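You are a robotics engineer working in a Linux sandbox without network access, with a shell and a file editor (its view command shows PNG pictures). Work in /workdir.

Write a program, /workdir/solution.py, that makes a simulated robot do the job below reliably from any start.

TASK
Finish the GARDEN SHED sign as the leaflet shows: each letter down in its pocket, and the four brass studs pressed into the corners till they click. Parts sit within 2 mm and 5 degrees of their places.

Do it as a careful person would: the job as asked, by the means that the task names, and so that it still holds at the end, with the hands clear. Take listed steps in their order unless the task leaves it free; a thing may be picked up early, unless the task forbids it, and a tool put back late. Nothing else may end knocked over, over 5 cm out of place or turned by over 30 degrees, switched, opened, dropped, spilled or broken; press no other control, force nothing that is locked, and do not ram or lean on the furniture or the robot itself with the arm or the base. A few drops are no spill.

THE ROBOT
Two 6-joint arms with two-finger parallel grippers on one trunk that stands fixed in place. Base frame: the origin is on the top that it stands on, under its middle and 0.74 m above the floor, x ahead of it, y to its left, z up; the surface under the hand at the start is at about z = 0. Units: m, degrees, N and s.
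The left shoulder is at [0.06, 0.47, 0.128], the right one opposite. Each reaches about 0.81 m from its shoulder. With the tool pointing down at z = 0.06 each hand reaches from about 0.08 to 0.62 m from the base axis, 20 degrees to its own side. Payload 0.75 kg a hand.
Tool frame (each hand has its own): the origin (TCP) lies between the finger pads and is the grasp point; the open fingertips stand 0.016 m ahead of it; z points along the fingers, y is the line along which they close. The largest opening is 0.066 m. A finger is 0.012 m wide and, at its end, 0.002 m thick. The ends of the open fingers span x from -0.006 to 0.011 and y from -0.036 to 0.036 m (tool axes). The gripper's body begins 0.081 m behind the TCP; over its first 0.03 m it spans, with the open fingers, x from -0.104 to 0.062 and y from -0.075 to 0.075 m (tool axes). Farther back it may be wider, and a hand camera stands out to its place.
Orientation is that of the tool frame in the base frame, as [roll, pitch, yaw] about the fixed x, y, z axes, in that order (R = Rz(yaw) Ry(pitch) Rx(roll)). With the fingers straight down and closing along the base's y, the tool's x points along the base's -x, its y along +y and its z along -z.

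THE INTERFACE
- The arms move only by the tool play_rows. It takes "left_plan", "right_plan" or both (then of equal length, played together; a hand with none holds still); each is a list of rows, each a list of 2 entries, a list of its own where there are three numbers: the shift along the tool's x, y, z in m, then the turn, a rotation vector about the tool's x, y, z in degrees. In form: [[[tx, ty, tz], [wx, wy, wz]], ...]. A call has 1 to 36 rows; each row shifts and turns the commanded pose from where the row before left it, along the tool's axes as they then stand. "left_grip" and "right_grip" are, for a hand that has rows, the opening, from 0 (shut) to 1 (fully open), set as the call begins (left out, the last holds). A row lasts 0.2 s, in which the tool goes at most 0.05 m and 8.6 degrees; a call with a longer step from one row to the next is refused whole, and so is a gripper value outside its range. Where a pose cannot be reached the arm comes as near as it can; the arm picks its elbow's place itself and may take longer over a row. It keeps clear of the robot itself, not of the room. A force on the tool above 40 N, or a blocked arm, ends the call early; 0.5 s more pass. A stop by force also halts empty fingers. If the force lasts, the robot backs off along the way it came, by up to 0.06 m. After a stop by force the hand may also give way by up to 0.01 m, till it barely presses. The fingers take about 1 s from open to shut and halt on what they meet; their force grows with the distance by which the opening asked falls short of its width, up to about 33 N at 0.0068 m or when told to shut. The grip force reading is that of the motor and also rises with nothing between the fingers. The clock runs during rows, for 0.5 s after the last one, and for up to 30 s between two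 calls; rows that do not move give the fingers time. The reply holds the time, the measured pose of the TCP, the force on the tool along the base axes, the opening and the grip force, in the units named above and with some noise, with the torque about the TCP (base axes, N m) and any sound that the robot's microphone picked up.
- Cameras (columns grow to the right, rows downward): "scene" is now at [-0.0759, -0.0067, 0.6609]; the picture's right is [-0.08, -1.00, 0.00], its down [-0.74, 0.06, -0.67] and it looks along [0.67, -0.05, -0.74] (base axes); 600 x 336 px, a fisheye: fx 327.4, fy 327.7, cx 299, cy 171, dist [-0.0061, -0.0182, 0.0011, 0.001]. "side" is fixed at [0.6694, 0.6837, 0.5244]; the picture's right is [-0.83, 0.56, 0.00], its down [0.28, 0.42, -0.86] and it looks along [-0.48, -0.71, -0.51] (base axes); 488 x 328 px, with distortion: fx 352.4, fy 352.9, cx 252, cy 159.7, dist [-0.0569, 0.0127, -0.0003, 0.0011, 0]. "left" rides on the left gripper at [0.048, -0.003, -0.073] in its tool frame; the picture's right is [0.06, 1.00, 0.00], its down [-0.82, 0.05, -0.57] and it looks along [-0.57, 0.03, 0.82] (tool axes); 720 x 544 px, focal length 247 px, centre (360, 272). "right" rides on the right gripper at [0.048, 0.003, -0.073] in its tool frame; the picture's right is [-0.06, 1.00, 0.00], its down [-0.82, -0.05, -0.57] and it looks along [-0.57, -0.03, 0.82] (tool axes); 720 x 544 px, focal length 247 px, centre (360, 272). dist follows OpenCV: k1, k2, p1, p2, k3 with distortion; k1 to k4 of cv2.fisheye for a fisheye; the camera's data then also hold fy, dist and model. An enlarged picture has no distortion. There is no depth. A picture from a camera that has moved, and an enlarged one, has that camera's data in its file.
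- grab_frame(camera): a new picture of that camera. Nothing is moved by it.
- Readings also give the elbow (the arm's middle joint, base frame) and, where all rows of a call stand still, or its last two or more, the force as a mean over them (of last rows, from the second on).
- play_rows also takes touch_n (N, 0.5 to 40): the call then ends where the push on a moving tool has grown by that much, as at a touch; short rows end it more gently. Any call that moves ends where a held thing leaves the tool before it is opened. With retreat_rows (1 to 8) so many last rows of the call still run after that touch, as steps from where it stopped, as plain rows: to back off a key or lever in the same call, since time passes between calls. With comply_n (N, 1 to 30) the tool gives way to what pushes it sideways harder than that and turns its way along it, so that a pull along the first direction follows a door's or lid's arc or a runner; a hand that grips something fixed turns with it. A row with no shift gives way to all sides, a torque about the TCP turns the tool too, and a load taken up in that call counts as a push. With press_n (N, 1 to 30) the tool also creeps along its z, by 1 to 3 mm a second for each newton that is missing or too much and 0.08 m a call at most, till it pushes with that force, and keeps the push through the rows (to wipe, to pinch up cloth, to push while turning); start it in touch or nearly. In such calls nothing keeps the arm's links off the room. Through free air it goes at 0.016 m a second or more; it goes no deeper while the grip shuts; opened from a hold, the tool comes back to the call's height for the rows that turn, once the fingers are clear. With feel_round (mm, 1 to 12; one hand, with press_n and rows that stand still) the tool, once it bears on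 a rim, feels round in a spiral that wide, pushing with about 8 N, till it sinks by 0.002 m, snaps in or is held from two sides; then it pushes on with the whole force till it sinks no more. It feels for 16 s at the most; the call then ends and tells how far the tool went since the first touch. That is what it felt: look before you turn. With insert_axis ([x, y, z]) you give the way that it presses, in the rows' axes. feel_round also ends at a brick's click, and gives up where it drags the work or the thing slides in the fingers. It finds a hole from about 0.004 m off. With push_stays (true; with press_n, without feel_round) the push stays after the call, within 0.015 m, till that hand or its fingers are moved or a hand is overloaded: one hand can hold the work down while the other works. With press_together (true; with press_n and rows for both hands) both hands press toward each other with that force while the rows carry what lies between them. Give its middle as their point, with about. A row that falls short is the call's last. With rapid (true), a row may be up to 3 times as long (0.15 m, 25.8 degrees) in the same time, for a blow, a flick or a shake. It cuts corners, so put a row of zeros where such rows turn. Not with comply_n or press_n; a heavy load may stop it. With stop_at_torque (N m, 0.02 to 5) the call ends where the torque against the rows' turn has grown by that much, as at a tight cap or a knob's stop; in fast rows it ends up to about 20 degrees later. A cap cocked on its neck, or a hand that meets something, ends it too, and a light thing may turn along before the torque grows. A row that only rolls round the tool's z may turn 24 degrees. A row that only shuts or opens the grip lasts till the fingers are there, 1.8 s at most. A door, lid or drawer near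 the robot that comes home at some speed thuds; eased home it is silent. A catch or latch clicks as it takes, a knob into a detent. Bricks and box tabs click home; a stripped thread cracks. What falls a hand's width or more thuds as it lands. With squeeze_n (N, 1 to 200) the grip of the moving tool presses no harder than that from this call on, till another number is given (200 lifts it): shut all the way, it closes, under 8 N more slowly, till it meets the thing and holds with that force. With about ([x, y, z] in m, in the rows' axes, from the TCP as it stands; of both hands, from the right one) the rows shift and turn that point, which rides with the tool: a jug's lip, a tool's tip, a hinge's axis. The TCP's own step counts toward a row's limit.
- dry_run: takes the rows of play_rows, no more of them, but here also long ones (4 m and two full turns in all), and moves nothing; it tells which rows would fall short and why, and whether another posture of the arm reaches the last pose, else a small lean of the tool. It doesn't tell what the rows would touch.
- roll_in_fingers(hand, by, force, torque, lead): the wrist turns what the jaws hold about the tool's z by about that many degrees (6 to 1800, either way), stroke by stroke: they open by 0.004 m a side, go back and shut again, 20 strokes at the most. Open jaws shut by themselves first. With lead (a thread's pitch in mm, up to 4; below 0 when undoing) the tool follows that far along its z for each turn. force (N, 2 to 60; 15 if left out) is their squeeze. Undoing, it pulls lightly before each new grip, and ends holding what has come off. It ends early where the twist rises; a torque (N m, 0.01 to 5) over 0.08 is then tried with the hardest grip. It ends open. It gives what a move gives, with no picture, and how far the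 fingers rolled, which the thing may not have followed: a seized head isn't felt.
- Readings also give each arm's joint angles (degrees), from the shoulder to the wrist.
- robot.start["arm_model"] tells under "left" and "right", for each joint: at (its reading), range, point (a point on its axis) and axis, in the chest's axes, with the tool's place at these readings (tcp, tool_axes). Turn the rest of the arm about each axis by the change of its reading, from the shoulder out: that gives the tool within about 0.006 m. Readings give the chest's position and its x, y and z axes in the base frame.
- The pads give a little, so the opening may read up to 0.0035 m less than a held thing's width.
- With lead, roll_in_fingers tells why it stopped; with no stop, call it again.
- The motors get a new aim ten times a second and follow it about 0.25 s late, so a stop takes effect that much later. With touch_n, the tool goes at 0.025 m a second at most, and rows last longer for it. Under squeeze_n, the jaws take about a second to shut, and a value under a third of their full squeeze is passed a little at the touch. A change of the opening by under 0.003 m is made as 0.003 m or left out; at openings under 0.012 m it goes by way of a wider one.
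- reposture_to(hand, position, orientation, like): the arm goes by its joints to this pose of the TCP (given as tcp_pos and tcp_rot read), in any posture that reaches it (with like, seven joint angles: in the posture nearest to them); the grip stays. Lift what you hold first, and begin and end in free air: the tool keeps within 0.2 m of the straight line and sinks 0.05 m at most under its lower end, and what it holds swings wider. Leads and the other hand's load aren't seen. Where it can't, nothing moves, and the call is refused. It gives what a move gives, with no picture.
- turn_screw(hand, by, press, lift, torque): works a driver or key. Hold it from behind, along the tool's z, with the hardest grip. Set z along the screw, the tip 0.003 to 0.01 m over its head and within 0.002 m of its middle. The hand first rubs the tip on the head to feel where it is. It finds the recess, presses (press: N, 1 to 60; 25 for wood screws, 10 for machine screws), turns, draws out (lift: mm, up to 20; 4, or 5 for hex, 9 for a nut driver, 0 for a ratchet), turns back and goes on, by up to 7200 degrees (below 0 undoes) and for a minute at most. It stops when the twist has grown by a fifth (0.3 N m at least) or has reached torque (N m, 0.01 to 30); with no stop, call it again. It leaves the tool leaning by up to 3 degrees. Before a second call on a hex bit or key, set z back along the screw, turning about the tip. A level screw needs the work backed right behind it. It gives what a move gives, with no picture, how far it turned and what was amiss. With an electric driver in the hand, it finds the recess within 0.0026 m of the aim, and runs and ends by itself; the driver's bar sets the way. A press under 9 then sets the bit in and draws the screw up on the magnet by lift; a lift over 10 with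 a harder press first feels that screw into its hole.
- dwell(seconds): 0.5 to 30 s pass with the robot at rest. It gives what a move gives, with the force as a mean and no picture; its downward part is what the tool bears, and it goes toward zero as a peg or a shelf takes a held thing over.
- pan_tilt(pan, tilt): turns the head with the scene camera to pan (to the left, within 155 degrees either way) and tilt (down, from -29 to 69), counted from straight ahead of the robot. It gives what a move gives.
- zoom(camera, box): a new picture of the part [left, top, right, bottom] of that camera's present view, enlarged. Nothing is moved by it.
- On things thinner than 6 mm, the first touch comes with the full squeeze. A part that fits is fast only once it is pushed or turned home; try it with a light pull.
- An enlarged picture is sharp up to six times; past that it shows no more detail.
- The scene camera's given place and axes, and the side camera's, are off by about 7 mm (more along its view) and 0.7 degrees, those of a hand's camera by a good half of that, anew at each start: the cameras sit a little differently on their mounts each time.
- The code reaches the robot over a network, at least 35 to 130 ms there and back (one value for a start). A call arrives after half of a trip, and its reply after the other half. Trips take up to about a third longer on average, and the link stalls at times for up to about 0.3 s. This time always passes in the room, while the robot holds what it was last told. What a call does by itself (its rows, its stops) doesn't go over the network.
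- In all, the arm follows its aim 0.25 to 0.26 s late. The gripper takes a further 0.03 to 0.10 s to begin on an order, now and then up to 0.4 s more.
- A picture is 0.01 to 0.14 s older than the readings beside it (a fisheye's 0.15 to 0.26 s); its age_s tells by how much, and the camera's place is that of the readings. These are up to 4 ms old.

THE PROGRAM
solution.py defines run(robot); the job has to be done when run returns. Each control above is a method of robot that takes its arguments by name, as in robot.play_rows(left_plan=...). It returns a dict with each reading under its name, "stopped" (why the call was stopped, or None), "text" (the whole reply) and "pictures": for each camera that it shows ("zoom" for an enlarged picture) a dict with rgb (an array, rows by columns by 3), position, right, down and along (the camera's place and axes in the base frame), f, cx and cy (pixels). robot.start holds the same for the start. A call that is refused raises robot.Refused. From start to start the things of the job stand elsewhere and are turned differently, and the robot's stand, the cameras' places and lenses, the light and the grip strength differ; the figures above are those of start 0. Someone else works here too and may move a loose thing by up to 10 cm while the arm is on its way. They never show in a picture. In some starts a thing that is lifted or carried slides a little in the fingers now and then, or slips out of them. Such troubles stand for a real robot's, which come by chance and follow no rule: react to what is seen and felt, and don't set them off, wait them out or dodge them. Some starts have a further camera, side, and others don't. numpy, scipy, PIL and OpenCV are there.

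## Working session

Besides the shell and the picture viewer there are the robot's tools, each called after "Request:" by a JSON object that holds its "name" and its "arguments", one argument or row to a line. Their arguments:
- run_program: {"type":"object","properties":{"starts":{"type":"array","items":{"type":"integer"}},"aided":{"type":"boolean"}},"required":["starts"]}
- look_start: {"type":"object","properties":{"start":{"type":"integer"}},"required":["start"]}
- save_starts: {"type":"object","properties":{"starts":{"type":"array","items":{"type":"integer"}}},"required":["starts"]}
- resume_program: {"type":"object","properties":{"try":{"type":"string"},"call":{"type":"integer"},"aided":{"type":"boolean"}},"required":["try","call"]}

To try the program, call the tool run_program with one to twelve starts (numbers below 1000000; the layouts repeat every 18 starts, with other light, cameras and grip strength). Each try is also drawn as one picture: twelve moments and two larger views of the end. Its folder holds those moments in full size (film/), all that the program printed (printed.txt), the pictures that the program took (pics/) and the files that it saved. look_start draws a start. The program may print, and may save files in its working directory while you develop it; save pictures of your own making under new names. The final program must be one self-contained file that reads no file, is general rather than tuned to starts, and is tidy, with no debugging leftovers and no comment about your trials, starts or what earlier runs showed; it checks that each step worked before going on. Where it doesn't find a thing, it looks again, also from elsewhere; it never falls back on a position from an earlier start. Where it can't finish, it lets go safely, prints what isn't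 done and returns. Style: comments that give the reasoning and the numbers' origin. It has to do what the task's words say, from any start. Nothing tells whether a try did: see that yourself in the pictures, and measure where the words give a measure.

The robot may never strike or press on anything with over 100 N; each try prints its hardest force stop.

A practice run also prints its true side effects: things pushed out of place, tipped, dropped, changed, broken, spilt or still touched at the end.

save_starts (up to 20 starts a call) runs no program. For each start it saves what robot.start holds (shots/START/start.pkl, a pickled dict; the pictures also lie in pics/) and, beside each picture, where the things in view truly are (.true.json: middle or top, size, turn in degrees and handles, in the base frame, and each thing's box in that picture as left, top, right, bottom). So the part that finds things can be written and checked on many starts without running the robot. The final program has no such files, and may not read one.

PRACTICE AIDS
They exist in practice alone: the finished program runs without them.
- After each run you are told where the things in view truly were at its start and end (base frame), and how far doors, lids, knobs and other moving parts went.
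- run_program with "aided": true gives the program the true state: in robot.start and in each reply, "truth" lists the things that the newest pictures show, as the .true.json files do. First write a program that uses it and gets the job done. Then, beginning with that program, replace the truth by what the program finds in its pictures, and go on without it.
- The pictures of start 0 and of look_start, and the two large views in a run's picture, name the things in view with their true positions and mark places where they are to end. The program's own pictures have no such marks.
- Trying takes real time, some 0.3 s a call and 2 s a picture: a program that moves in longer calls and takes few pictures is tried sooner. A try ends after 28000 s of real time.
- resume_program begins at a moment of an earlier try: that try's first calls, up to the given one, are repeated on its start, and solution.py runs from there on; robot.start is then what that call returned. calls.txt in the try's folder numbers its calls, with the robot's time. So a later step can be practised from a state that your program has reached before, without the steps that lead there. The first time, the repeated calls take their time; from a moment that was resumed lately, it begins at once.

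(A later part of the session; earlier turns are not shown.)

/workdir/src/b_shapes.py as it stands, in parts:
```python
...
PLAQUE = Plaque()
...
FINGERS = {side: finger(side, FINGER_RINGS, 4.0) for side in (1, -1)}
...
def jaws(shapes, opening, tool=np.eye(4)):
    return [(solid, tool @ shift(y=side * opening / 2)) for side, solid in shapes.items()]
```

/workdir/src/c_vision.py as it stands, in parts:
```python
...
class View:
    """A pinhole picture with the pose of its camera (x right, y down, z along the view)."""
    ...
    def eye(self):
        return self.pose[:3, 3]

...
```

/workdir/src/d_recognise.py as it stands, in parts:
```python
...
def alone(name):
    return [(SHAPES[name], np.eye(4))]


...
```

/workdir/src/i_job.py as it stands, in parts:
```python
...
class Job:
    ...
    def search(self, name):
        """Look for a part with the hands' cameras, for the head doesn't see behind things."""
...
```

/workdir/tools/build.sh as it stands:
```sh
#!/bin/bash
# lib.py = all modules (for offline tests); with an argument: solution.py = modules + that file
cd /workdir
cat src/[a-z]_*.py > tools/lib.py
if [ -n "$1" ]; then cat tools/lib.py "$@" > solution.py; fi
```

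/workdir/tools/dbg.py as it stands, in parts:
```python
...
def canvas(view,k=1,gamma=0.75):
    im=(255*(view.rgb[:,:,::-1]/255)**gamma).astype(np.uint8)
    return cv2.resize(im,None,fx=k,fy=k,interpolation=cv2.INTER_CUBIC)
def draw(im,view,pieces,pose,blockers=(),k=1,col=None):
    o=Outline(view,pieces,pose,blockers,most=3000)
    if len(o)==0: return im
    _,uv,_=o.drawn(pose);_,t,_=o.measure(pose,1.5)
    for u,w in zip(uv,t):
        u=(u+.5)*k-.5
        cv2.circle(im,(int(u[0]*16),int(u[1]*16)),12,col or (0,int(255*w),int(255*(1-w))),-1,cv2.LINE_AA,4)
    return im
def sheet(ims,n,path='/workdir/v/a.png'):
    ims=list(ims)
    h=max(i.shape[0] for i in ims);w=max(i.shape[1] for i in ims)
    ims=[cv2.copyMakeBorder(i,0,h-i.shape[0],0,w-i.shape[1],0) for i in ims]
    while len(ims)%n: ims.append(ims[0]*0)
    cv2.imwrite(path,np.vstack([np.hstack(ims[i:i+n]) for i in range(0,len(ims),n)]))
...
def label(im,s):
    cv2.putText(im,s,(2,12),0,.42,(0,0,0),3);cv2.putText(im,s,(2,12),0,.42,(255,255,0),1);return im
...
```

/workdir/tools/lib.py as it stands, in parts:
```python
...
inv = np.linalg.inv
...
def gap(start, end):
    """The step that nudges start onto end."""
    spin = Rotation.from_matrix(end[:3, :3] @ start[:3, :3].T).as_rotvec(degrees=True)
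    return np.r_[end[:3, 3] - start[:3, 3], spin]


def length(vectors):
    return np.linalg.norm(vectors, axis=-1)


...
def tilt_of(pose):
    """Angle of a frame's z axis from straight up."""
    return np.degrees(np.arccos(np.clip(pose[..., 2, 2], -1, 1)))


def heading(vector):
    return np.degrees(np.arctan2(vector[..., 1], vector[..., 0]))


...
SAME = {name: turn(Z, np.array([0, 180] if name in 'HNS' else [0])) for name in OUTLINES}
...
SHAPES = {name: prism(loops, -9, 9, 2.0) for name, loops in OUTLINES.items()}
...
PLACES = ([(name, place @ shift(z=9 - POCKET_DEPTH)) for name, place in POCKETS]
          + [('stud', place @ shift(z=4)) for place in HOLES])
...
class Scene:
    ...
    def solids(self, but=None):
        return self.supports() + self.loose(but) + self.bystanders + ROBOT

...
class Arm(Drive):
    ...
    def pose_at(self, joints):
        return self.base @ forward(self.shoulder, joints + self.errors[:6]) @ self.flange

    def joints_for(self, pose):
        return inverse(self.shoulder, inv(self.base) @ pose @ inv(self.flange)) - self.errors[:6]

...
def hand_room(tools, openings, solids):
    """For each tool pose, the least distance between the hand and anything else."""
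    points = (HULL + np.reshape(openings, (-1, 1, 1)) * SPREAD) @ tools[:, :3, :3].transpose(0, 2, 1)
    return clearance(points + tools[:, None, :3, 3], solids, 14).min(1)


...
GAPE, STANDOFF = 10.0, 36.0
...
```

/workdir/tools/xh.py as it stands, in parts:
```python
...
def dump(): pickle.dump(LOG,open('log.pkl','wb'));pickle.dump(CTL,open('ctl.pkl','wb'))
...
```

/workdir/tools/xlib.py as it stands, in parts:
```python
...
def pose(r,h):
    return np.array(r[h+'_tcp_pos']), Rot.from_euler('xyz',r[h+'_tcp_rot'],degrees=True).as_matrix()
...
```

```bash
cd /workdir && cat > tools/dev.py <<'E'


# ================= development wrapper (not part of the final program) =================
import os, pickle, time, traceback, builtins
np.set_printoptions(precision=2, suppress=True, linewidth=220)
os.makedirs('dv', exist_ok=True)
_T = open('trace.txt', 'w'); _S = dict(n=0, calls=0, t=0, truth=None, t0=time.time()); _META = []; _CTL = []
def tr(*a):
    _T.write(f"{_S['calls']:4d} {_S['t']:6.0f} v{_S['n']:<3d} " + ' '.join(map(str, a)) + '\n'); _T.flush()
def ps(T): return f'[{T[0,3]:.1f} {T[1,3]:.1f} {T[2,3]:.1f} t{tilt_of(T):.0f} az{heading(T[:3,2]):.0f} h{heading(T[:3,0]):.0f}]'
class Spy:
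    def __init__(s, r): s._r = r
    def __getattr__(s, k):
        f = getattr(s._r, k)
        if k in ('start', 'Refused') or not callable(f): return f
        def g(**kw):
            r = f(**kw); _S['calls'] += 1; _S['t'] = r.get('time_s', _S['t'])
            if 'truth' in r and r['truth']: _S['truth'] = r['truth']['things'] if isinstance(r['truth'], dict) else r['truth']
            ex = [l for l in r['text'].split('\n') if l and not re.match(r'(left|right)_|time_s|chest|head|\w+ joints allow', l)]
            if k == 'play_rows' and (ex or r['stopped']): tr('   !', r['stopped'], ' | '.join(ex)[:300])
            return r
        return g
def truly(point):
    L = [t for t in _S['truth'] or [] if 'cut' in t['name'] or 'stud' in t['name']]
    if not L: return ''
    t = min(L, key=lambda t: length(np.array(t['centre']) * 1000 - point))
    return f"(truly {t['name'][:6]} {np.array(t['centre'])*1000-point} t{t.get('tilt')} y{t.get('yaw')})"
def keepview(v, **kw):
    _S['n'] += 1; v.index = _S['n']
    cv2.imwrite(f"dv/{v.index:03d}.jpg", v.rgb[..., ::-1].astype(np.uint8), [cv2.IMWRITE_JPEG_QUALITY, 96])
    v.meta = dict(n=v.index, f=v.f, cx=v.centre[0] + .5, cy=v.centre[1] + .5, pose=v.pose, grey=v.grey, drawn=[], **kw); _META.append(v.meta)
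def wrap(cls, name, after=None, before=None):
    f = getattr(cls, name)
    def g(s, *a, **k):
        c = before(s, *a, **k) if before else None
        r = f(s, *a, **k)
        if after: after(s, r, c, *a, **k)
        return r
    setattr(cls, name, g)
def state(sc): return dict(plaque=sc.plaque, filled=set(sc.filled), parts=[(p.name, p.pose, p.sure) for p in sc.parts], boards=[p for _, p in sc.boards], by=[(b.half, b.middle, p) for b, p in sc.bystanders])
wrap(Arm, 'look', lambda s, v, c, *a, **k: keepview(v, hand=s.name, tool=s.tool, opening=s.opening, state=state(s.scene)))
wrap(Scene, 'overview', lambda s, v, c: keepview(v, hand='scene', state=state(s)))
def _sv(s, r, c, v):
    v.meta.update(pose=v.pose, grey=v.grey, after=state(s))
    tr('SURVEY', ps(s.plaque), 'filled', len(s.filled), 'new:', ' '.join(f"{p.name}{'' if p.sure else '?'}{ps(p.pose)}" for p in s.parts if p not in c), 'gone:', [p.name for p in c if p not in s.parts], f'real {time.time()-_S["t0"]:.0f}')
wrap(Scene, 'survey', _sv, lambda s, v: list(s.parts))
wrap(Hand, 'get_bearings', lambda s, r, c: tr('BEARINGS', s.name, len(s.sightings), 'mount', gap(s.stated_mount, s.mount), 'err', s.errors[:6], 'res', np.array([length(gap(s.pose_at(q), T)[:3]) for q, T in s.sightings]), 'grey', s.grey))
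def _rf(s, r, c, name, pose, *a):
    f, v = r; v.meta['drawn'].append((name, f.pose)); v.meta['guess'] = (name, pose); tr('    refit', name, f'{f.score:.2f} n{f.count}', gap(pose, f.pose))
wrap(Hand, 'refit', _rf)
def _ch(s, v, c, *a, **k):
    if length(gap(c, s.held.pose)) > 3: tr('    held changed', gap(c, s.held.pose))
    v.meta['drawn'] = [(s.held.name, s.tool @ s.held.pose)]
wrap(Hand, 'check_hold', _ch, lambda s, *a, **k: s.held.pose.copy())
def _cp(s, P, c, close, plaque, part):
    T = s.tool @ s.held.pose if s.held else part[1]; rel = inv(P) @ T
    seat = min([q @ m for n, q in PLACES if SHAPES[n] is part[0] for m in SAME[n]], key=lambda q: length(gap(q, rel)))
    close.meta['drawn'].append(('plaque', P)); tr('    plaque', gap(plaque, P), 'rel', gap(seat, rel), 'F', s.force)
wrap(Hand, 'check_plaque', _cp)
def _st(s, r, c, part): tr('STUDY', part.name, ps(part.pose), '->', ' '.join(f'{p.name}{ps(p.pose)}{truly(p.point)}' for p in s.scene.parts if p not in c))
for _n in ('study_letter', 'study_stud'): wrap(Job, _n, _st, lambda s, p: list(s.scene.parts))
wrap(Route, 'first', lambda s, r, c: tr('  route', s.part.name, ps(s.part.pose), f'cost {r[0]:.2f}', r[1].name, r[4], f'lean {180-tilt_of(r[2]@r[3]):.0f}'))
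wrap(Hand, 'take', lambda s, r, c, *a: tr('  taken', f'w {s.opening:.1f}', 'vs plan', gap(inv(a[2]), s.held.pose)), lambda s, p, pose, g, w: tr('TAKE', s.name, p.name, ps(pose), 'q', s.joints_for(pose @ g).round(), 'room', hand_room((pose @ g)[None], w + GAPE, s.scene.solids(p))))
wrap(Hand, 'put', None, lambda s, pose: tr('PUT', s.name, s.held.name, ps(pose), f'lean {180-tilt_of(pose@inv(s.held.pose)):.0f}', 'q', s.joints_for(pose @ inv(s.held.pose)).round()))
wrap(Hand, 'insert', lambda s, r, c, *a: tr('  IN proud', f'{r[1]:.1f}', 'snapped', s.snapped), lambda s, k, seat: tr('INSERT', s.name, s.held.name, k, f'lean {180-tilt_of(s.scene.plaque@seat@inv(s.held.pose)):.0f}', 'q', s.joints_for(s.scene.plaque @ seat @ inv(s.held.pose)).round()))
wrap(Hand, 'press', lambda s, r, c, *a: tr('  pressed', s.snapped), lambda s, n, pose, tool: tr('PRESS', s.name, n, f'lean {180-tilt_of(tool):.0f}', 'q', s.joints_for(tool).round()))
wrap(Hand, 'move', lambda s, r, c, tool, speed, **k: speed <= 35 and tr('      move', speed, 'err', gap(tool, s.tool)[:3], 'F', s.force))
wrap(Hand, 'grip', lambda s, r, c, w: tr('      grip', w, f'{s.opening:.1f}'))
wrap(Drive, 'follow', lambda s, r, c, path, free=True, **k: _CTL.append(dict(h=s.name, q0=c[0], c0=c[1], path=np.array(path), cmd=s.command, got=s.joints, free=free, leads=c[2], held=bool(s.held))), lambda s, *a, **k: (s.joints, s.command, s.leads.copy()))
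def print(*a):
    tr('PRINT', *a); builtins.print(*a)
_run = run
def run(robot):
    try: _run(Spy(robot))
    except Exception: tr(traceback.format_exc()); builtins.print(traceback.format_exc()[-900:])
    finally:
        tr('END real', round(time.time() - _S['t0'])); pickle.dump(_META, open('meta.pkl', 'wb')); pickle.dump(_CTL, open('ctl.pkl', 'wb'))
E
tools/build.sh tools/dev.py; python -m pyflakes tools/lib.py 2>&1 | head; python tools/t2.py 18 21 2>&1 | cut -c1-400
```

```text
python3.13: No module named pyflakes
18 6s n=20 A0[0.7] l34:8/9>8 | G0[0.7] r46:22/9>22 | R0[0.9] l46:15/10>15 | N43[2.6] l46:20/10>22 r34:0/10>0 | D0[0.2] r46:8/9>8 | E31[1.1] r46:32/4>8 | H34[0.4] r34:18/9>22 | S0[0.2] r46:8/10>8 | E0[0.5] l46:22/9>22 | D0[1.0] l46:30/9>30 | stud0[0.8] r18:0/2>0 | stud90[4.9] l18:21/1>28 l18:26/5>22 | stud180[8.5] r18:30/3>52 r18:15/6>21 r18:25/5>22 | stud180[8.5] l18:30/3>52 l18:15/6>21 l18:25/5>2
21 5s n=20 A0[0.2] l34:8/10>8 | G0[1.9] r34:0/9>0 l46:0/10>0 | R32[1.3] l46:33/5>8 | N0[2.1] l46:30/9>30e41 | D0[0.5] l46:15/10>15 | E0[0.5] r46:15/9>15 | H0[0.5] r34:15/10>15 | S0[0.7] r46:22/11>22 | E0[0.3] l46:15/10>15 | D0[0.2] r46:8/9>8 | stud0[0.8] l18:0/2>0 | stud90[3.1] l18:22/5>13 l18:26/5>22 | stud180[8.4] r18:30/4>52 r18:15/6>21 r18:25/5>22 | stud180[8.4] r18:30/4>52 r18:15/6>21 r18:25/
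```

Request:
{"name": "run_program", "arguments": {
  "starts": [39,42],
  "aided": true
}}

```text
start 39: the program ran to its end; ended at 1004 s after 631 calls; force stops 0; side effects: none; picture: runs/012_start39/film.png
truly, at the start (base frame, m): shed plaque middle [0.422, 0.004, 0.014], turned -84.0 degrees; cut g letter middle [0.343, -0.213, 0.026], turned 104.0 degrees; cut a letter middle [0.366, 0.356, 0.026], turned -135.0 degrees; cut r letter middle [0.288, 0.373, 0.02], turned -177.0 degrees; cut d letter middle [0.346, -0.315, 0.026], turned -172.0 degrees; cut e letter middle [0.299, 0.304, 0.026], turned -173.0 degrees; cut n letter middle [0.301, 0.236, 0.026], turned 91.0 degrees; cut s letter middle [0.255, -0.228, 0.026], turned -53.0 degrees; cut h letter middle [0.413, -0.234, 0.026], turned -101.0 degrees; cut e letter middle [0.283, -0.334, 0.026], turned -92.0 degrees; cut d letter middle [0.462, 0.27, 0.026], turned 133.0 degrees; brass corner stud middle [0.48, 0.32, 0.02], turned -90.0 degrees; brass corner stud middle [0.558, 0.288, 0.009], turned 89.0 degrees; brass corner stud middle [0.467, -0.173, 0.009], turned 67.0 degrees; brass corner stud middle [0.355, -0.403, 0.009], turned -95.0 degrees; letter board middle [0.38, 0.28, 0.009], turned -90.0 degrees
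truly, at the end (base frame, m): shed plaque middle [0.422, 0.004, 0.014], turned -84.0 degrees; cut g letter middle [0.435, 0.113, 0.029], turned -84.0 degrees; cut a letter middle [0.44, 0.071, 0.029], turned -85.0 degrees; cut r letter middle [0.444, 0.028, 0.029], turned -84.0 degrees; cut d letter middle [0.448, -0.015, 0.029], turned -84.0 degrees; cut e letter middle [0.376, -0.022, 0.029], turned -84.0 degrees; cut n letter middle [0.457, -0.1, 0.029], turned -84.0 degrees; cut s letter middle [0.368, 0.064, 0.029], turned 95.0 degrees; cut h letter middle [0.373, 0.021, 0.029], turned 96.0 degrees; cut e letter middle [0.452, -0.058, 0.029], turned -85.0 degrees; cut d letter middle [0.381, -0.064, 0.029], turned -84.0 degrees; brass corner stud middle [0.334, 0.144, 0.03], turned -9.0 degrees; brass corner stud middle [0.46, 0.157, 0.03], turned -92.0 degrees; brass corner stud middle [0.363, -0.15, 0.03], turned -27.0 degrees; brass corner stud middle [0.488, -0.138, 0.03], turned 7.0 degrees; blue t-shirt middle [0.36, -0.657, 0.011], its own corners (two of the hem, then the upper outer ends) [[0.315, -0.5, 0.009], [0.407, -0.499, 0.01], [0.46, -0.602, 0.01], [0.259, -0.602, 0.01]], the middle of its top edge [0.36, -0.474, 0.002], 29% lying open
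The sign is finished.

start 42: the program ran to its end; ended at 914 s after 615 calls; force stops 0; side effects: none; picture: runs/012_start42/film.png
truly, at the start (base frame, m): shed plaque middle [0.41, -0.06, 0.014], turned -90.0 degrees; cut g letter middle [0.367, -0.272, 0.026], turned -150.0 degrees; cut a letter middle [0.428, 0.263, 0.026], turned 21.0 degrees; cut r letter middle [0.237, 0.3, 0.018], turned 161.0 degrees; cut d letter middle [0.444, -0.418, 0.026], turned -171.0 degrees; cut e letter middle [0.372, 0.157, 0.026], turned -129.0 degrees; cut n letter middle [0.367, 0.266, 0.026], turned 91.0 degrees; cut s letter middle [0.272, -0.259, 0.026], turned -17.0 degrees; cut h letter middle [0.381, -0.378, 0.026], turned -81.0 degrees; cut e letter middle [0.295, -0.425, 0.022], turned 17.0 degrees; cut d letter middle [0.507, 0.231, 0.026], turned -91.0 degrees; brass corner stud middle [0.472, 0.118, 0.009], turned 46.0 degrees; brass corner stud middle [0.493, -0.302, 0.02], turned -92.0 degrees; brass corner stud middle [0.433, -0.251, 0.008], turned -78.0 degrees; letter board middle [0.38, 0.23, 0.009], turned -90.0 degrees; leaflet middle [0.643, -0.15, 0.133], turned -91.0 degrees
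truly, at the end (base frame, m): shed plaque middle [0.41, -0.06, 0.014], turned -90.0 degrees; cut g letter middle [0.433, 0.048, 0.029], turned -90.0 degrees; cut a letter middle [0.434, 0.005, 0.029], turned -90.0 degrees; cut r letter middle [0.434, -0.038, 0.029], turned -90.0 degrees; cut d letter middle [0.434, -0.081, 0.029], turned -89.0 degrees; cut e letter middle [0.362, -0.081, 0.029], turned -90.0 degrees; cut n letter middle [0.435, -0.167, 0.029], turned -90.0 degrees; cut s letter middle [0.361, 0.004, 0.029], turned -90.0 degrees; cut h letter middle [0.362, -0.039, 0.029], turned 90.0 degrees; cut e letter middle [0.435, -0.124, 0.029], turned -90.0 degrees; cut d letter middle [0.362, -0.125, 0.029], turned -90.0 degrees; brass corner stud middle [0.335, 0.088, 0.03], turned -8.0 degrees; brass corner stud middle [0.461, 0.089, 0.03], turned -174.0 degrees; brass corner stud middle [0.337, -0.208, 0.03], turned 64.0 degrees; brass corner stud middle [0.463, -0.207, 0.03], turned 159.0 degrees; blue t-shirt middle [0.36, -0.707, 0.011], its own corners (two of the hem, then the upper outer ends) [[0.315, -0.55, 0.009], [0.407, -0.549, 0.01], [0.46, -0.652, 0.01], [0.259, -0.652, 0.01]], the middle of its top edge [0.36, -0.524, 0.002], 29% lying open
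Trying again: the G is not where it was
The sign is finished.
```

View /workdir/runs/012_start39/film.png

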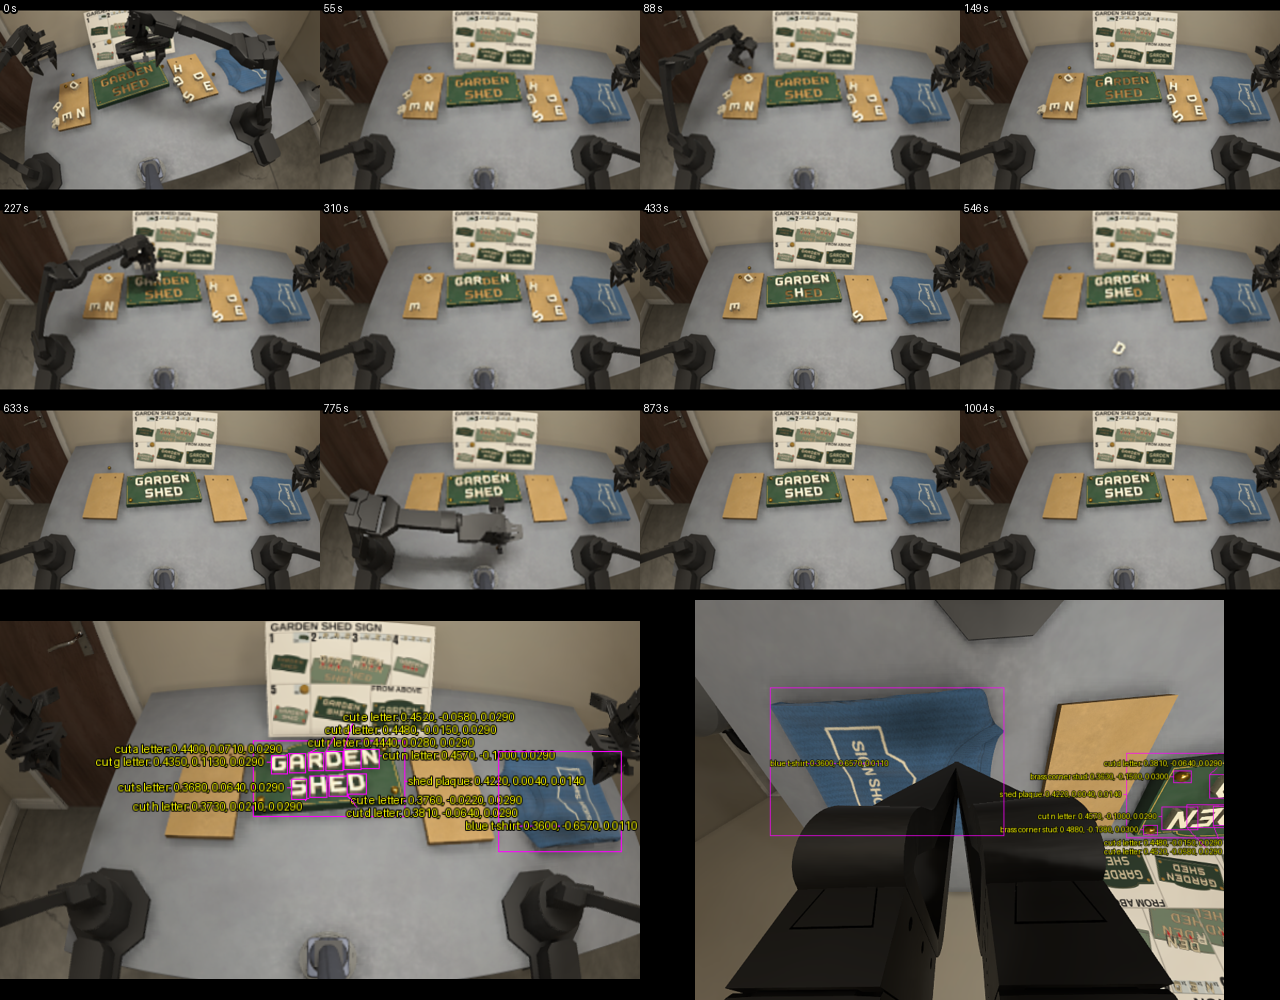

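```bash
cd /workdir; grep -vE '^.{16} +(move|grip|refit|plaque)' runs/012_start39/trace.txt | cut -c1-230 | awk '!/SURVEY/ || /new: [A-Zs]/' | head -90; tail -1 runs/012_start*/trace.txt
```

```text
   7      6 v1   SURVEY [428.7 -16.5 27.0 t0 az0 h-85] filled 0 new: A[376.6 336.0 26.1 t0 az0 h-136] R?[299.2 353.2 20.2 t32 az91 h-178] G[347.6 -232.6 25.9 t0 az0 h104] E[309.0 284.8 26.1 t0 az0 h-174] E[285.5 -352.7 25.9 t0 az0
  16     28 v6   BEARINGS left 4 mount [ 3.12  2.64  3.81 -0.13  0.05 -0.05] err [ 0.17 -0.12  0.15 -2.38 -0.37 -2.12] res [0.27 0.36 0.16 0.13] grey [154. 152. 145.]
  27     51 v11  BEARINGS right 4 mount [ 0.43  3.   -3.15  0.02 -0.35  0.16] err [-0.53 -0.01  0.46 -2.26  0.42 -0.33] res [0.15 0.19 0.07 0.28] grey [139. 138. 134.]
  37     64 v14  STUDY stud [354.0 -420.0 12.0 t0 az0 h0] -> stud[354.6 -423.3 7.9 t180 az-48 h-176](truly brass  [ 0.41 20.33  1.07] t180 y-95.0)
  41     76 v16  STUDY stud [470.0 -194.0 12.0 t0 az0 h0] -> stud[470.1 -194.7 8.1 t180 az116 h178](truly brass  [-3.05 21.69  0.95] t180 y67.0)
  47     92 v18  STUDY stud [562.0 264.0 12.0 t0 az0 h0] -> stud[566.1 266.7 8.9 t90 az179 h-180](truly brass  [-8.06 21.32  0.08] t90 y89.0)
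  51    103 v20  STUDY stud [494.0 302.0 12.0 t0 az0 h0] -> stud[490.0 299.1 27.6 t0 az123 h1](truly brass  [-9.99 20.87 -7.59] t0 y-90.0)
  53    108 v21  STUDY R [299.2 353.2 20.2 t32 az91 h-178] -> R[298.7 354.2 20.1 t31 az90 h-178](truly cut r  [-10.65  18.78  -0.11] t32 y-177.0)
  53    108 v21    route A [376.6 336.0 26.1 t0 az0 h-136] cost 0.24 left 34 lean 8
  53    108 v21  TAKE left A [376.6 336.0 26.1 t0 az0 h-136] q [ -19.    1.  128.   -2.   45. -147.] room [9.56]
  60    121 v23    taken w 32.7 vs plan [-0.87  0.05 -0.13  0.37 -0.5  -0.09]
  60    121 v23  INSERT left A 1 lean 8 q [-50.  41.  63.   9.  72. 125.]
  74    140 v29    IN proud 0.3 snapped False
  80    149 v30    route G [347.6 -232.6 25.9 t0 az0 h104] cost 1.96 right 34 lean 0
  80    149 v30  TAKE right G [347.6 -232.6 25.9 t0 az0 h104] q [ 41.  15. 107.   2.  57.  27.] room [9.42]
  87    161 v32    taken w 32.7 vs plan [ 0.26 -0.09 -0.08 -0.3   0.09  0.24]
  87    161 v32  PUT right G [130.0 0.0 9.0 t0 az0 h72] lean 0 q [81. 33. 80.  2. 66. 99.]
  93    170 v33    route G [130.0 0.0 9.0 t0 az0 h72] cost 0.13 left 46 lean 0
  93    170 v33  TAKE left G [130.0 0.0 9.0 t0 az0 h72] q [-83.  29.  89.   2.  63.  27.] room [9.5]
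 102    188 v35    taken w 44.8 vs plan [-0.23  0.01 -0.57  0.21 -0.28  0.16]
 102    188 v35  INSERT left G 0 lean 0 q [ -44.   38.   69.    2.   74. -137.]
 115    204 v41    IN proud -0.2 snapped False
 121    210 v42    route R [298.7 354.2 20.1 t31 az90 h-178] cost 1.35 left 46 lean 35
 121    210 v42  TAKE left R [298.7 354.2 20.1 t31 az90 h-178] q [  2.   7. 130. -31.  66.  27.] room [4.77]
 128    221 v44      held changed [-0.02 -0.07  0.36 -0.46  4.14  0.03]
 128    221 v44    taken w 44.8 vs plan [ 0.59 -0.07  1.01 -0.53  4.31  0.  ]
 128    221 v44  INSERT left R 2 lean 11 q [ -47.   43.   59.   -4.   70. -138.]
 144    238 v52    IN proud -0.5 snapped False
 150    245 v53    route N [310.4 216.7 26.0 t0 az0 h-89] cost 1.99 left 34 lean 0
 150    245 v53  TAKE left N [310.4 216.7 26.0 t0 az0 h-89] q [-45.   7. 119.   3.  54. -43.] room [9.54]
 157    256 v55    taken w 32.7 vs plan [ 0.36  0.03 -0.82  0.02 -0.09 -0.09]
 157    256 v55  PUT left N [130.0 0.0 9.0 t0 az0 h-144] lean 0 q [-83.  29.  89.   2.  63. -26.]
 163    265 v56    route N [130.0 0.0 9.0 t0 az0 h-144] cost 0.15 right 34 lean 8
 163    265 v56  TAKE right N [130.0 0.0 9.0 t0 az0 h-144] q [ 80.  29.  87.   9.  57. 131.] room [9.5]
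 172    283 v58    taken w 32.7 vs plan [-1.19 -0.07 -0.41 -0.06 -0.26  0.03]
 172    283 v58  INSERT right N 5 lean 8 q [  44.   37.   70.   -3.   67. -138.]
 186    302 v64    IN proud -0.1 snapped False
 193    312 v65    route D [349.0 -334.3 26.1 t0 az0 h-173] cost 0.58 right 46 lean 15
 193    312 v65    route D [472.1 249.1 25.9 t0 az0 h132] cost 0.73 left 46 lean 22
 193    312 v65  TAKE right D [349.0 -334.3 26.1 t0 az0 h-173] q [  32.   -3.  133.   -8.   36. -147.] room [9.58]
 201    330 v67    taken w 44.8 vs plan [-0.77 -0.04  0.2  -0.04 -0.6  -0.06]
 201    330 v67  INSERT right D 3 lean 16 q [ 45.  47.  52.  15.  70. 127.]
 212    346 v72      held changed [-0.65  0.03  0.21 -0.36 -3.66 -0.21]
 218    351 v75    IN proud -0.4 snapped False
 224    358 v76    route E [309.0 284.8 26.1 t0 az0 h-174] cost 1.30 left 46 lean 30
 224    358 v76    route E [285.5 -352.7 25.9 t0 az0 h-92] cost 0.40 right 46 lean 8
 224    358 v76  TAKE right E [285.5 -352.7 25.9 t0 az0 h-92] q [ 24.  -9. 138.  11.  46. 111.] room [9.41]
 231    371 v78    taken w 44.8 vs plan [ 0.19 -0.09 -0.25 -0.   -0.3  -0.1 ]
 231    371 v78  INSERT right E 4 lean 8 q [ 43.  44.  57.   9.  73. 127.]
 247    386 v86    IN proud -0.4 snapped False
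 253    392 v87    route H [417.0 -255.3 26.0 t0 az0 h77] cost 0.35 right 34 lean 15
 253    392 v87  TAKE right H [417.0 -255.3 26.0 t0 az0 h77] q [28. 28. 87. 12. 76. 37.] room [9.47]
 260    403 v89    taken w 32.7 vs plan [ 0.31 -0.11 -0.3   0.88 -0.27  0.18]
 260    403 v89  INSERT right H 7 lean 15 q [  62.   45.   57.  -12.   71. -119.]
 279    424 v97    IN proud -0.2 snapped False
 285    433 v98    route S [259.0 -246.5 26.0 t0 az0 h127] cost 0.57 right 46 lean 22
 285    433 v98  TAKE right S [259.0 -246.5 26.0 t0 az0 h127] q [ 65.   9. 120. -20.  63. -50.] room [11.63]
 292    447 v100   taken w 44.8 vs plan [-0.87 -0.05  0.39  0.13  0.03 -0.39]
 292    447 v100 INSERT right S 6 lean 22 q [ 54.  45.  58.  19.  60. 134.]
 317    473 v112   IN proud -0.4 snapped False
 323    480 v113   route E [309.0 284.8 26.1 t0 az0 h-174] cost 0.31 left 46 lean 15
 323    480 v113 TAKE left E [309.0 284.8 26.1 t0 az0 h-174] q [-29.   8. 119.  -7.  65. -28.] room [9.59]
 330    490 v115     held changed [-0.28 -0.02  2.72  0.06  2.43  0.07]
 330    490 v115   taken w 44.8 vs plan [-0.41 -0.02  2.17  0.02  2.44 -0.02]
 330    490 v115 INSERT left E 8 lean 13 q [ -56.   44.   58.   -4.   68. -146.]
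 346    506 v123   IN proud -0.4 snapped False
 352    514 v124   route D [472.1 249.1 25.9 t0 az0 h132] cost 0.70 left 46 lean 22
 352    514 v124 TAKE left D [472.1 249.1 25.9 t0 az0 h132] q [-31.  42.  64.   9.  96.  19.] room [9.45]
 359    525 v126   taken w 44.8 vs plan [ 1.05 -0.   -7.68 -0.15 -0.86 -0.11]
 359    525 v126 PUT left D [130.0 0.0 14.3 t20 az-120 h-120] lean 3 q [ -82.   26.   94.    0.   58. -138.]
 367    540 v128 STUDY D [130.0 0.0 14.3 t20 az-120 h-120] -> D[129.8 -1.2 9.0 t0 az0 h-120](truly cut d  [-6.83 17.22 -0.  ] t0 y-119.0)
 367    540 v128   route D [129.8 -1.2 9.0 t0 az0 h-120] cost 0.14 right 46 lean 8
 367    540 v128 TAKE right D [129.8 -1.2 9.0 t0 az0 h-120] q [83. 29. 87. -1. 56. 25.] room [9.5]
 376    559 v130   taken w 44.8 vs plan [-0.18 -0.05 -1.36  0.07 -0.15  0.15]
 376    559 v130 INSERT right D 9 lean 7 q [ 49.  34.  75.   8.  65. -48.]
 389    573 v136   IN proud -0.2 snapped False
 395    578 v137   route stud [354.6 -423.3 7.9 t180 az-48 h-176] cost 8.41 right 18 lean 30
 395    578 v137   route stud [470.1 -194.7 8.1 t180 az116 h178] cost 8.37 right 18 lean 30
 395    578 v137   route stud [566.1 266.7 8.9 t90 az179 h-180] cost 3.07 left 18 lean 22
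 395    578 v137   route stud [490.0 299.1 27.6 t0 az123 h1] cost 0.13 left 18 lean 0
 395    578 v137 TAKE left stud [490.0 299.1 27.6 t0 az123 h111] q [ -20.   24.   93.    3.   63. -129.] room [8.58]
 403    593 v139   taken w 16.5 vs plan [ 0.02  0.15  0.03 -1.57 -1.29  0.46]
 403    593 v139 INSERT left stud 12 lean 2 q [-52.  21.  97.   4.  63. 124.]
 417    613 v145   IN proud -0.6 snapped False
 417    613 v145 PRESS left stud lean 0 q [-51.  20.  97.   2.  64. 131.]
 424    623 v146    ! None heard: snap
 425    625 v146   pressed True
 431    633 v147   route stud [354.6 -423.3 7.9 t180 az-48 h-176] cost 8.41 right 18 lean 30
 431    633 v147   route stud [470.1 -194.7 8.1 t180 az116 h178] cost 8.37 right 18 lean 30
 431    633 v147   route stud [566.1 266.7 8.9 t90 az179 h-180] cost 3.07 left 18 lean 22tail: option used in invalid context -- 1
```

```bash
cd /workdir && cat > tools/sum.py <<'E'
import sys,glob,re
import numpy as np
def vec(s): return np.array(s.split(),float)
for pat in sys.argv[1:]:
  for d in sorted(glob.glob(f'/workdir/runs/{pat}*')):
    L=open(d+'/trace.txt').read().split('\n');out=[];cur=None;low=[];F=0;ph=0;notes=[]
    for l in L:
        m=re.match(r'\s*(\d+)\s+(\d+) v(\d+)\s+(.*)',l)
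        if not m:
            if l.strip(): notes.append(l[:150])
            continue
        c,t,v,x=m.groups();w=x.split()
        if w[0]=='TAKE': out.append(f"{w[1][0]}{w[2][0] if w[2]!='stud' else 'o'}{re.search(r' t(\d+)',x)[1].replace('0','',1) if re.search(r' t(\d+)',x)[1]=='0' else re.search(r' t(\d+)',x)[1]}")
        if w[0]=='PUT': out[-1]+='v'
        if w[0]=='INSERT': out[-1]+='>';n=0
        if w[0]=='move':
            f=vec(re.search(r'F \[(.*)\]',x)[1]);F=max(F,np.linalg.norm(f))
            if w[1]=='15': out[-1]+='.'
        if w[0]=='IN':
            out[-1]=out[-1][:-1]
            if float(w[2])>1: out[-1]+=f'(proud {w[2]})'
        if w[0]=='pressed': out[-1]+='P' if w[1]=='True' else 'p!'
        if w[0]=='refit' and float(w[2])<.7: low.append(f'v{v}:{w[1]}{w[2]}')
        if w[0]=='STUDY' and x.endswith('->'+' '*0) or x.endswith('-> '): ph+=1
        if w[0]=='PRINT' and 'finished' not in x: notes.append(f'c{c} v{v} {x[6:130]}')
        if w[0]=='!' and 'snap' not in x: notes.append(f'c{c} v{v} {x[:130]}')
        if w[0]=='END': end=f'{t}s real {w[2]}'
    print(d.split('/')[-1],end if 'END' in ''.join(L[-3:]) else 'running',f'F{F:.0f} phantoms {ph}',' '.join(out),'LOW' if low else '',' '.join(low[:8]))
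    for n in notes[:14]: print('     ',n)
E
python tools/sum.py 012; grep -A75 'TAKE right stud' runs/012_start39/trace.txt | grep -v route | head -48 | cut -c1-170
```

```text
012_start39 1004s real 1243 F24 phantoms 0 lA>. rGv lG>. lR31>. lNv rN>. rD>. rE>. rH>.. rS>.. lE>. lDv rD>. lo>.P lo90v lo48>.P ro180v ro90v ro48>.P ro180v ro90v ro48>.P LOW v120:E0.69
012_start42 913s real 1139 F27 phantoms 0 lA>. rG rG>... lR45>. lNv rN>. rD>. rE31>.. rH>. rS>. lE>. lD>.. ro>.P ro48>.P lo180v lo90v lo48>.P lo179v lo90v lo48>.P LOW v24:A0.62 v27:A0.60 v32:G0.11 v35:G0.66 v46:G0.68 v117:E0.67
      c83 v32 Trying again: the G is not where it was
 487    733 v162 TAKE right stud [470.1 -194.7 8.1 t180 az116 h88] q [24. 29. 96. 40. 47. 92.] room [3.81]
 489    740 v163     refit stud 0.85 n166 [-1.08  0.05 -1.11  0.7  -0.05  0.46]
 491    743 v163       move 35 err [-1.86 -0.88 -1.61] F [ 0.  -1.1  1.8]
 492    744 v163       grip 0 16.5
 494    746 v164     refit stud 0.88 n107 [ 0.02  0.71  0.18 -0.12  0.12 -0.27]
 494    746 v164   taken w 16.5 vs plan [ 1.55  0.   -0.83 -0.15 -0.13  0.04]
 494    746 v164 PUT right stud [130.0 -75.0 9.5 t98 az168 h-12] lean 52 q [  59.   33.   98.   52.   77. -134.]
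 497    756 v165     refit stud 0.94 n127 [-0.24  0.12 -0.03 -0.07  0.56 -0.2 ]
 499    759 v165       move 25 err [0.28 0.7  2.83] F [ 1.5 -0.3  5.7]
 500    760 v165       grip 28.0 27.5
 509    788 v167 STUDY stud [130.0 -75.0 9.5 t98 az168 h-12] -> stud[133.0 -73.3 8.9 t90 az169 h-10](truly brass  [-3.96 16.28  0.06] t90 y-101.0)
 509    788 v167 TAKE right stud [133.0 -73.3 8.9 t90 az169 h170] q [ 88.  23. 100. -15.  59. 108.] room [5.7]
 511    798 v168     refit stud 0.90 n93 [ 1.63  1.25 -0.    0.11  0.35  0.24]
 513    801 v168       move 35 err [ 0.24 -0.   -0.03] F [0.2 0.8 1.4]
 514    802 v168       grip 0 16.5
 516    804 v169     refit stud 0.96 n45 [-0.91  0.14  1.1   0.13  2.35 -0.01]
 516    804 v169   taken w 16.5 vs plan [ 1.61 -0.07 -1.77  0.38  2.52 -0.15]
 516    804 v169 PUT right stud [130.0 -150.0 9.6 t54 az12 h-168] lean 18 q [ 91.   8. 125. -23.  46. -83.]
 518    812 v170     refit stud 0.97 n46 [-0.22 -0.02 -0.45 -0.35  1.9   0.31]
 520    815 v170       move 25 err [0.23 0.88 2.05] F [-2.1 -1.  11.6]
 521    816 v170       grip 28.0 27.5
 526    826 v172 STUDY stud [130.0 -150.0 9.6 t54 az12 h-168] -> stud[128.5 -147.0 9.4 t48 az27 h27](truly brass  [-4.55 13.96 -1.39] t48 y40.0)
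 526    826 v172 TAKE right stud [128.5 -147.0 9.4 t48 az27 h27] q [ 69.  22. 105.  20.  72.  34.] room [5.45]
 528    832 v173     refit stud 0.96 n75 [ 0.43 -1.54 -1.22 -0.01  0.   -0.23]
 530    836 v173       move 35 err [-0.25 -0.13  0.48] F [1.1 1.1 2.7]
 531    837 v173       grip 0 16.5
 533    839 v174     refit stud 0.95 n47 [ 0.08 -0.06 -0.19  0.23 -0.52  0.37]
 533    839 v174   taken w 16.5 vs plan [-0.72 -0.09 -0.47  0.17 -0.67 -0.15]
 533    839 v174 INSERT right stud 13 lean 22 q [ 56.  23.  97. -23.  62. 104.]
 535    844 v175     refit stud 0.96 n47 [-0.24  0.22  0.35  0.37 -0.87  0.04]
 536    844 v176     plaque [-1.03  1.06  0.16 -0.1   0.06  0.13] rel [ 0.79 -0.59 27.51  0.93  0.16 -0.37] F [-0.3  1.3  2.2]
 538    847 v176       move 25 err [ 0.29 -0.27 -0.47] F [-0.2  0.1  2.1]
 539    849 v176       move 15 err [0.76 0.19 1.83] F [ 0.  -1.5  4.9]
 540    849 v177     refit stud 0.97 n43 [-0.38  0.21  0.52 -0.95 -0.29 -0.05]
 541    849 v178     plaque [ 0.1   0.33 -0.37 -0.13 -0.1  -0.03] rel [-0.    0.39  3.96  0.23 -0.75  0.1 ] F [ 0.  -1.5  4.9]
 542    851 v178       move 15 err [ 0.2  -0.09  5.68] F [-5.3 -5.5 12.4]
 543    852 v178       grip 24 24.0
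 545    854 v179     refit stud 0.95 n75 [ 0.61 -0.98  0.68 -0.47 -0.22 -0.09]
 546    854 v180     plaque [ 0.36 -0.68  0.46 -0.03 -0.1  -0.06] rel [ 0.4   0.38  0.23  0.09 -0.45 -0.04] F [ 0.1  0.5 -4. ]
 546    854 v180   IN proud 0.3 snapped False
 546    854 v180 PRESS right stud lean 0 q [ 46.  22.  94.   2.  64. 106.]
 548    857 v181     refit stud 0.98 n33 [-0.36 -0.46 -0.51  0.   -0.04 -0.01]
 550    860 v181       move 25 err [ 0.9  -0.55  0.49] F [-1.   0.   2.5]
 551    861 v181       move 20 err [1.07 0.67 5.38] F [ 1.8 -0.6 15.8]
 552    863 v181       move 20 err [1.44 0.89 7.96] F [-0.2 -2.7 19.9]
 553    865 v181    ! None heard: snap
 553    865 v181       move 20 err [ 0.92  0.3  10.26] F [-4.2 -8.3 21.7]
 554    867 v181   pressed True
```

```bash
cd /workdir && cat > tools/vv.py <<'E'
"""vv.py RUN v1 v2 ... : sheet of logged views with what was fitted drawn in"""
from dbg import *
def load(run):
    d=glob.glob(f'/workdir/runs/{run}')[0];return d,{m['n']:m for m in pickle.load(open(d+'/meta.pkl','rb'))}
def view(d,m):
    return View(dict(m,rgb=cv2.imread(f"{d}/dv/{m['n']:03d}.jpg")[...,::-1]),m['pose'],m['grey'])
def render(d,m,size=400,over=True):
    v=view(d,m);im=canvas(v);B=jaws(FINGERS,m['opening'],m['tool']) if 'tool' in m else []
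    if over:
        for n,p in m['drawn']: draw(im,v,[(PLAQUE if n=='plaque' else SHAPES[n],np.eye(4))],p,B)
        if m['hand']=='scene' and 'after' in m:
            for n,p,s in m['after']['parts']: draw(im,v,alone(n),p)
    k=size/im.shape[1];return label(cv2.resize(im,None,fx=k,fy=k,interpolation=cv2.INTER_AREA),f"{d[-7:]} v{m['n']} {m['hand']}")
if __name__=='__main__':
    ims=[];size=400;n=3;over=True
    for a in sys.argv[1:]:
        if a.startswith('-s'): size=int(a[2:]);n=max(1,1250//size)
        elif a=='-raw': over=False
        elif a.isdigit(): ims.append(render(d,M[int(a)],size,over))
        else: d,M=load(a)
    sheet(ims,min(n,len(ims)))
E
grep -E ' v(2[2-9]|3[0-5]) ' runs/012_start42/trace.txt | grep -E 'refit|plaque|PRINT' | cut -c1-150; python tools/vv.py 012_start42 24 27 35 46 117 32
```

```text
  57    109 v23      refit A 0.83 n205 [ 1.46 -0.58  0.63  0.11 -0.22 -0.77]
  62    116 v24      refit A 0.62 n213 [ 0.06  0.02 -0.04 -0.47  0.14 -0.22]
  64    123 v25      refit A 0.73 n212 [-0.01 -0.02  0.01  0.08 -0.43  0.14]
  65    123 v26      plaque [ 0.46 -0.03  0.57 -0.03  0.28 -0.03] rel [-1.53 -0.34 27.1   0.67  0.29  0.62] F [ 0.8 -2.2  2.3]
  69    128 v27      refit A 0.60 n214 [ 0.45  0.51  0.1   3.79 -2.97  0.33]
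  70    128 v28      plaque [-0.02 -0.1  -0.01 -0.01 -0.    0.05] rel [-0.03  0.21  0.89 -0.91 -0.83 -0.14] F [-0.2 -2.7  2.2]
  74    133 v29      refit A 0.87 n149 [-0.29  0.05 -0.53  0.91  0.35 -0.65]
  75    133 v30      plaque [-0.24 -0.03 -0.21 -0.04 -0.06 -0.06] rel [-0.1  -0.12 -0.3  -0.41  0.95 -0.59] F [ 4.9 -8.1 -1.9]
  83    146 v32      refit G 0.11 n233 [ 4.26  3.18  0.94 -0.25  0.23  1.28]
  83    146 v32  PRINT Trying again: the G is not where it was
  91    154 v34      refit G 0.86 n195 [-0.38 -0.3  -0.13  0.01 -0.13 -0.38]
  96    161 v35      refit G 0.66 n210 [ 1.01  0.48  0.4  -0.25 -0.7   0.13]
```

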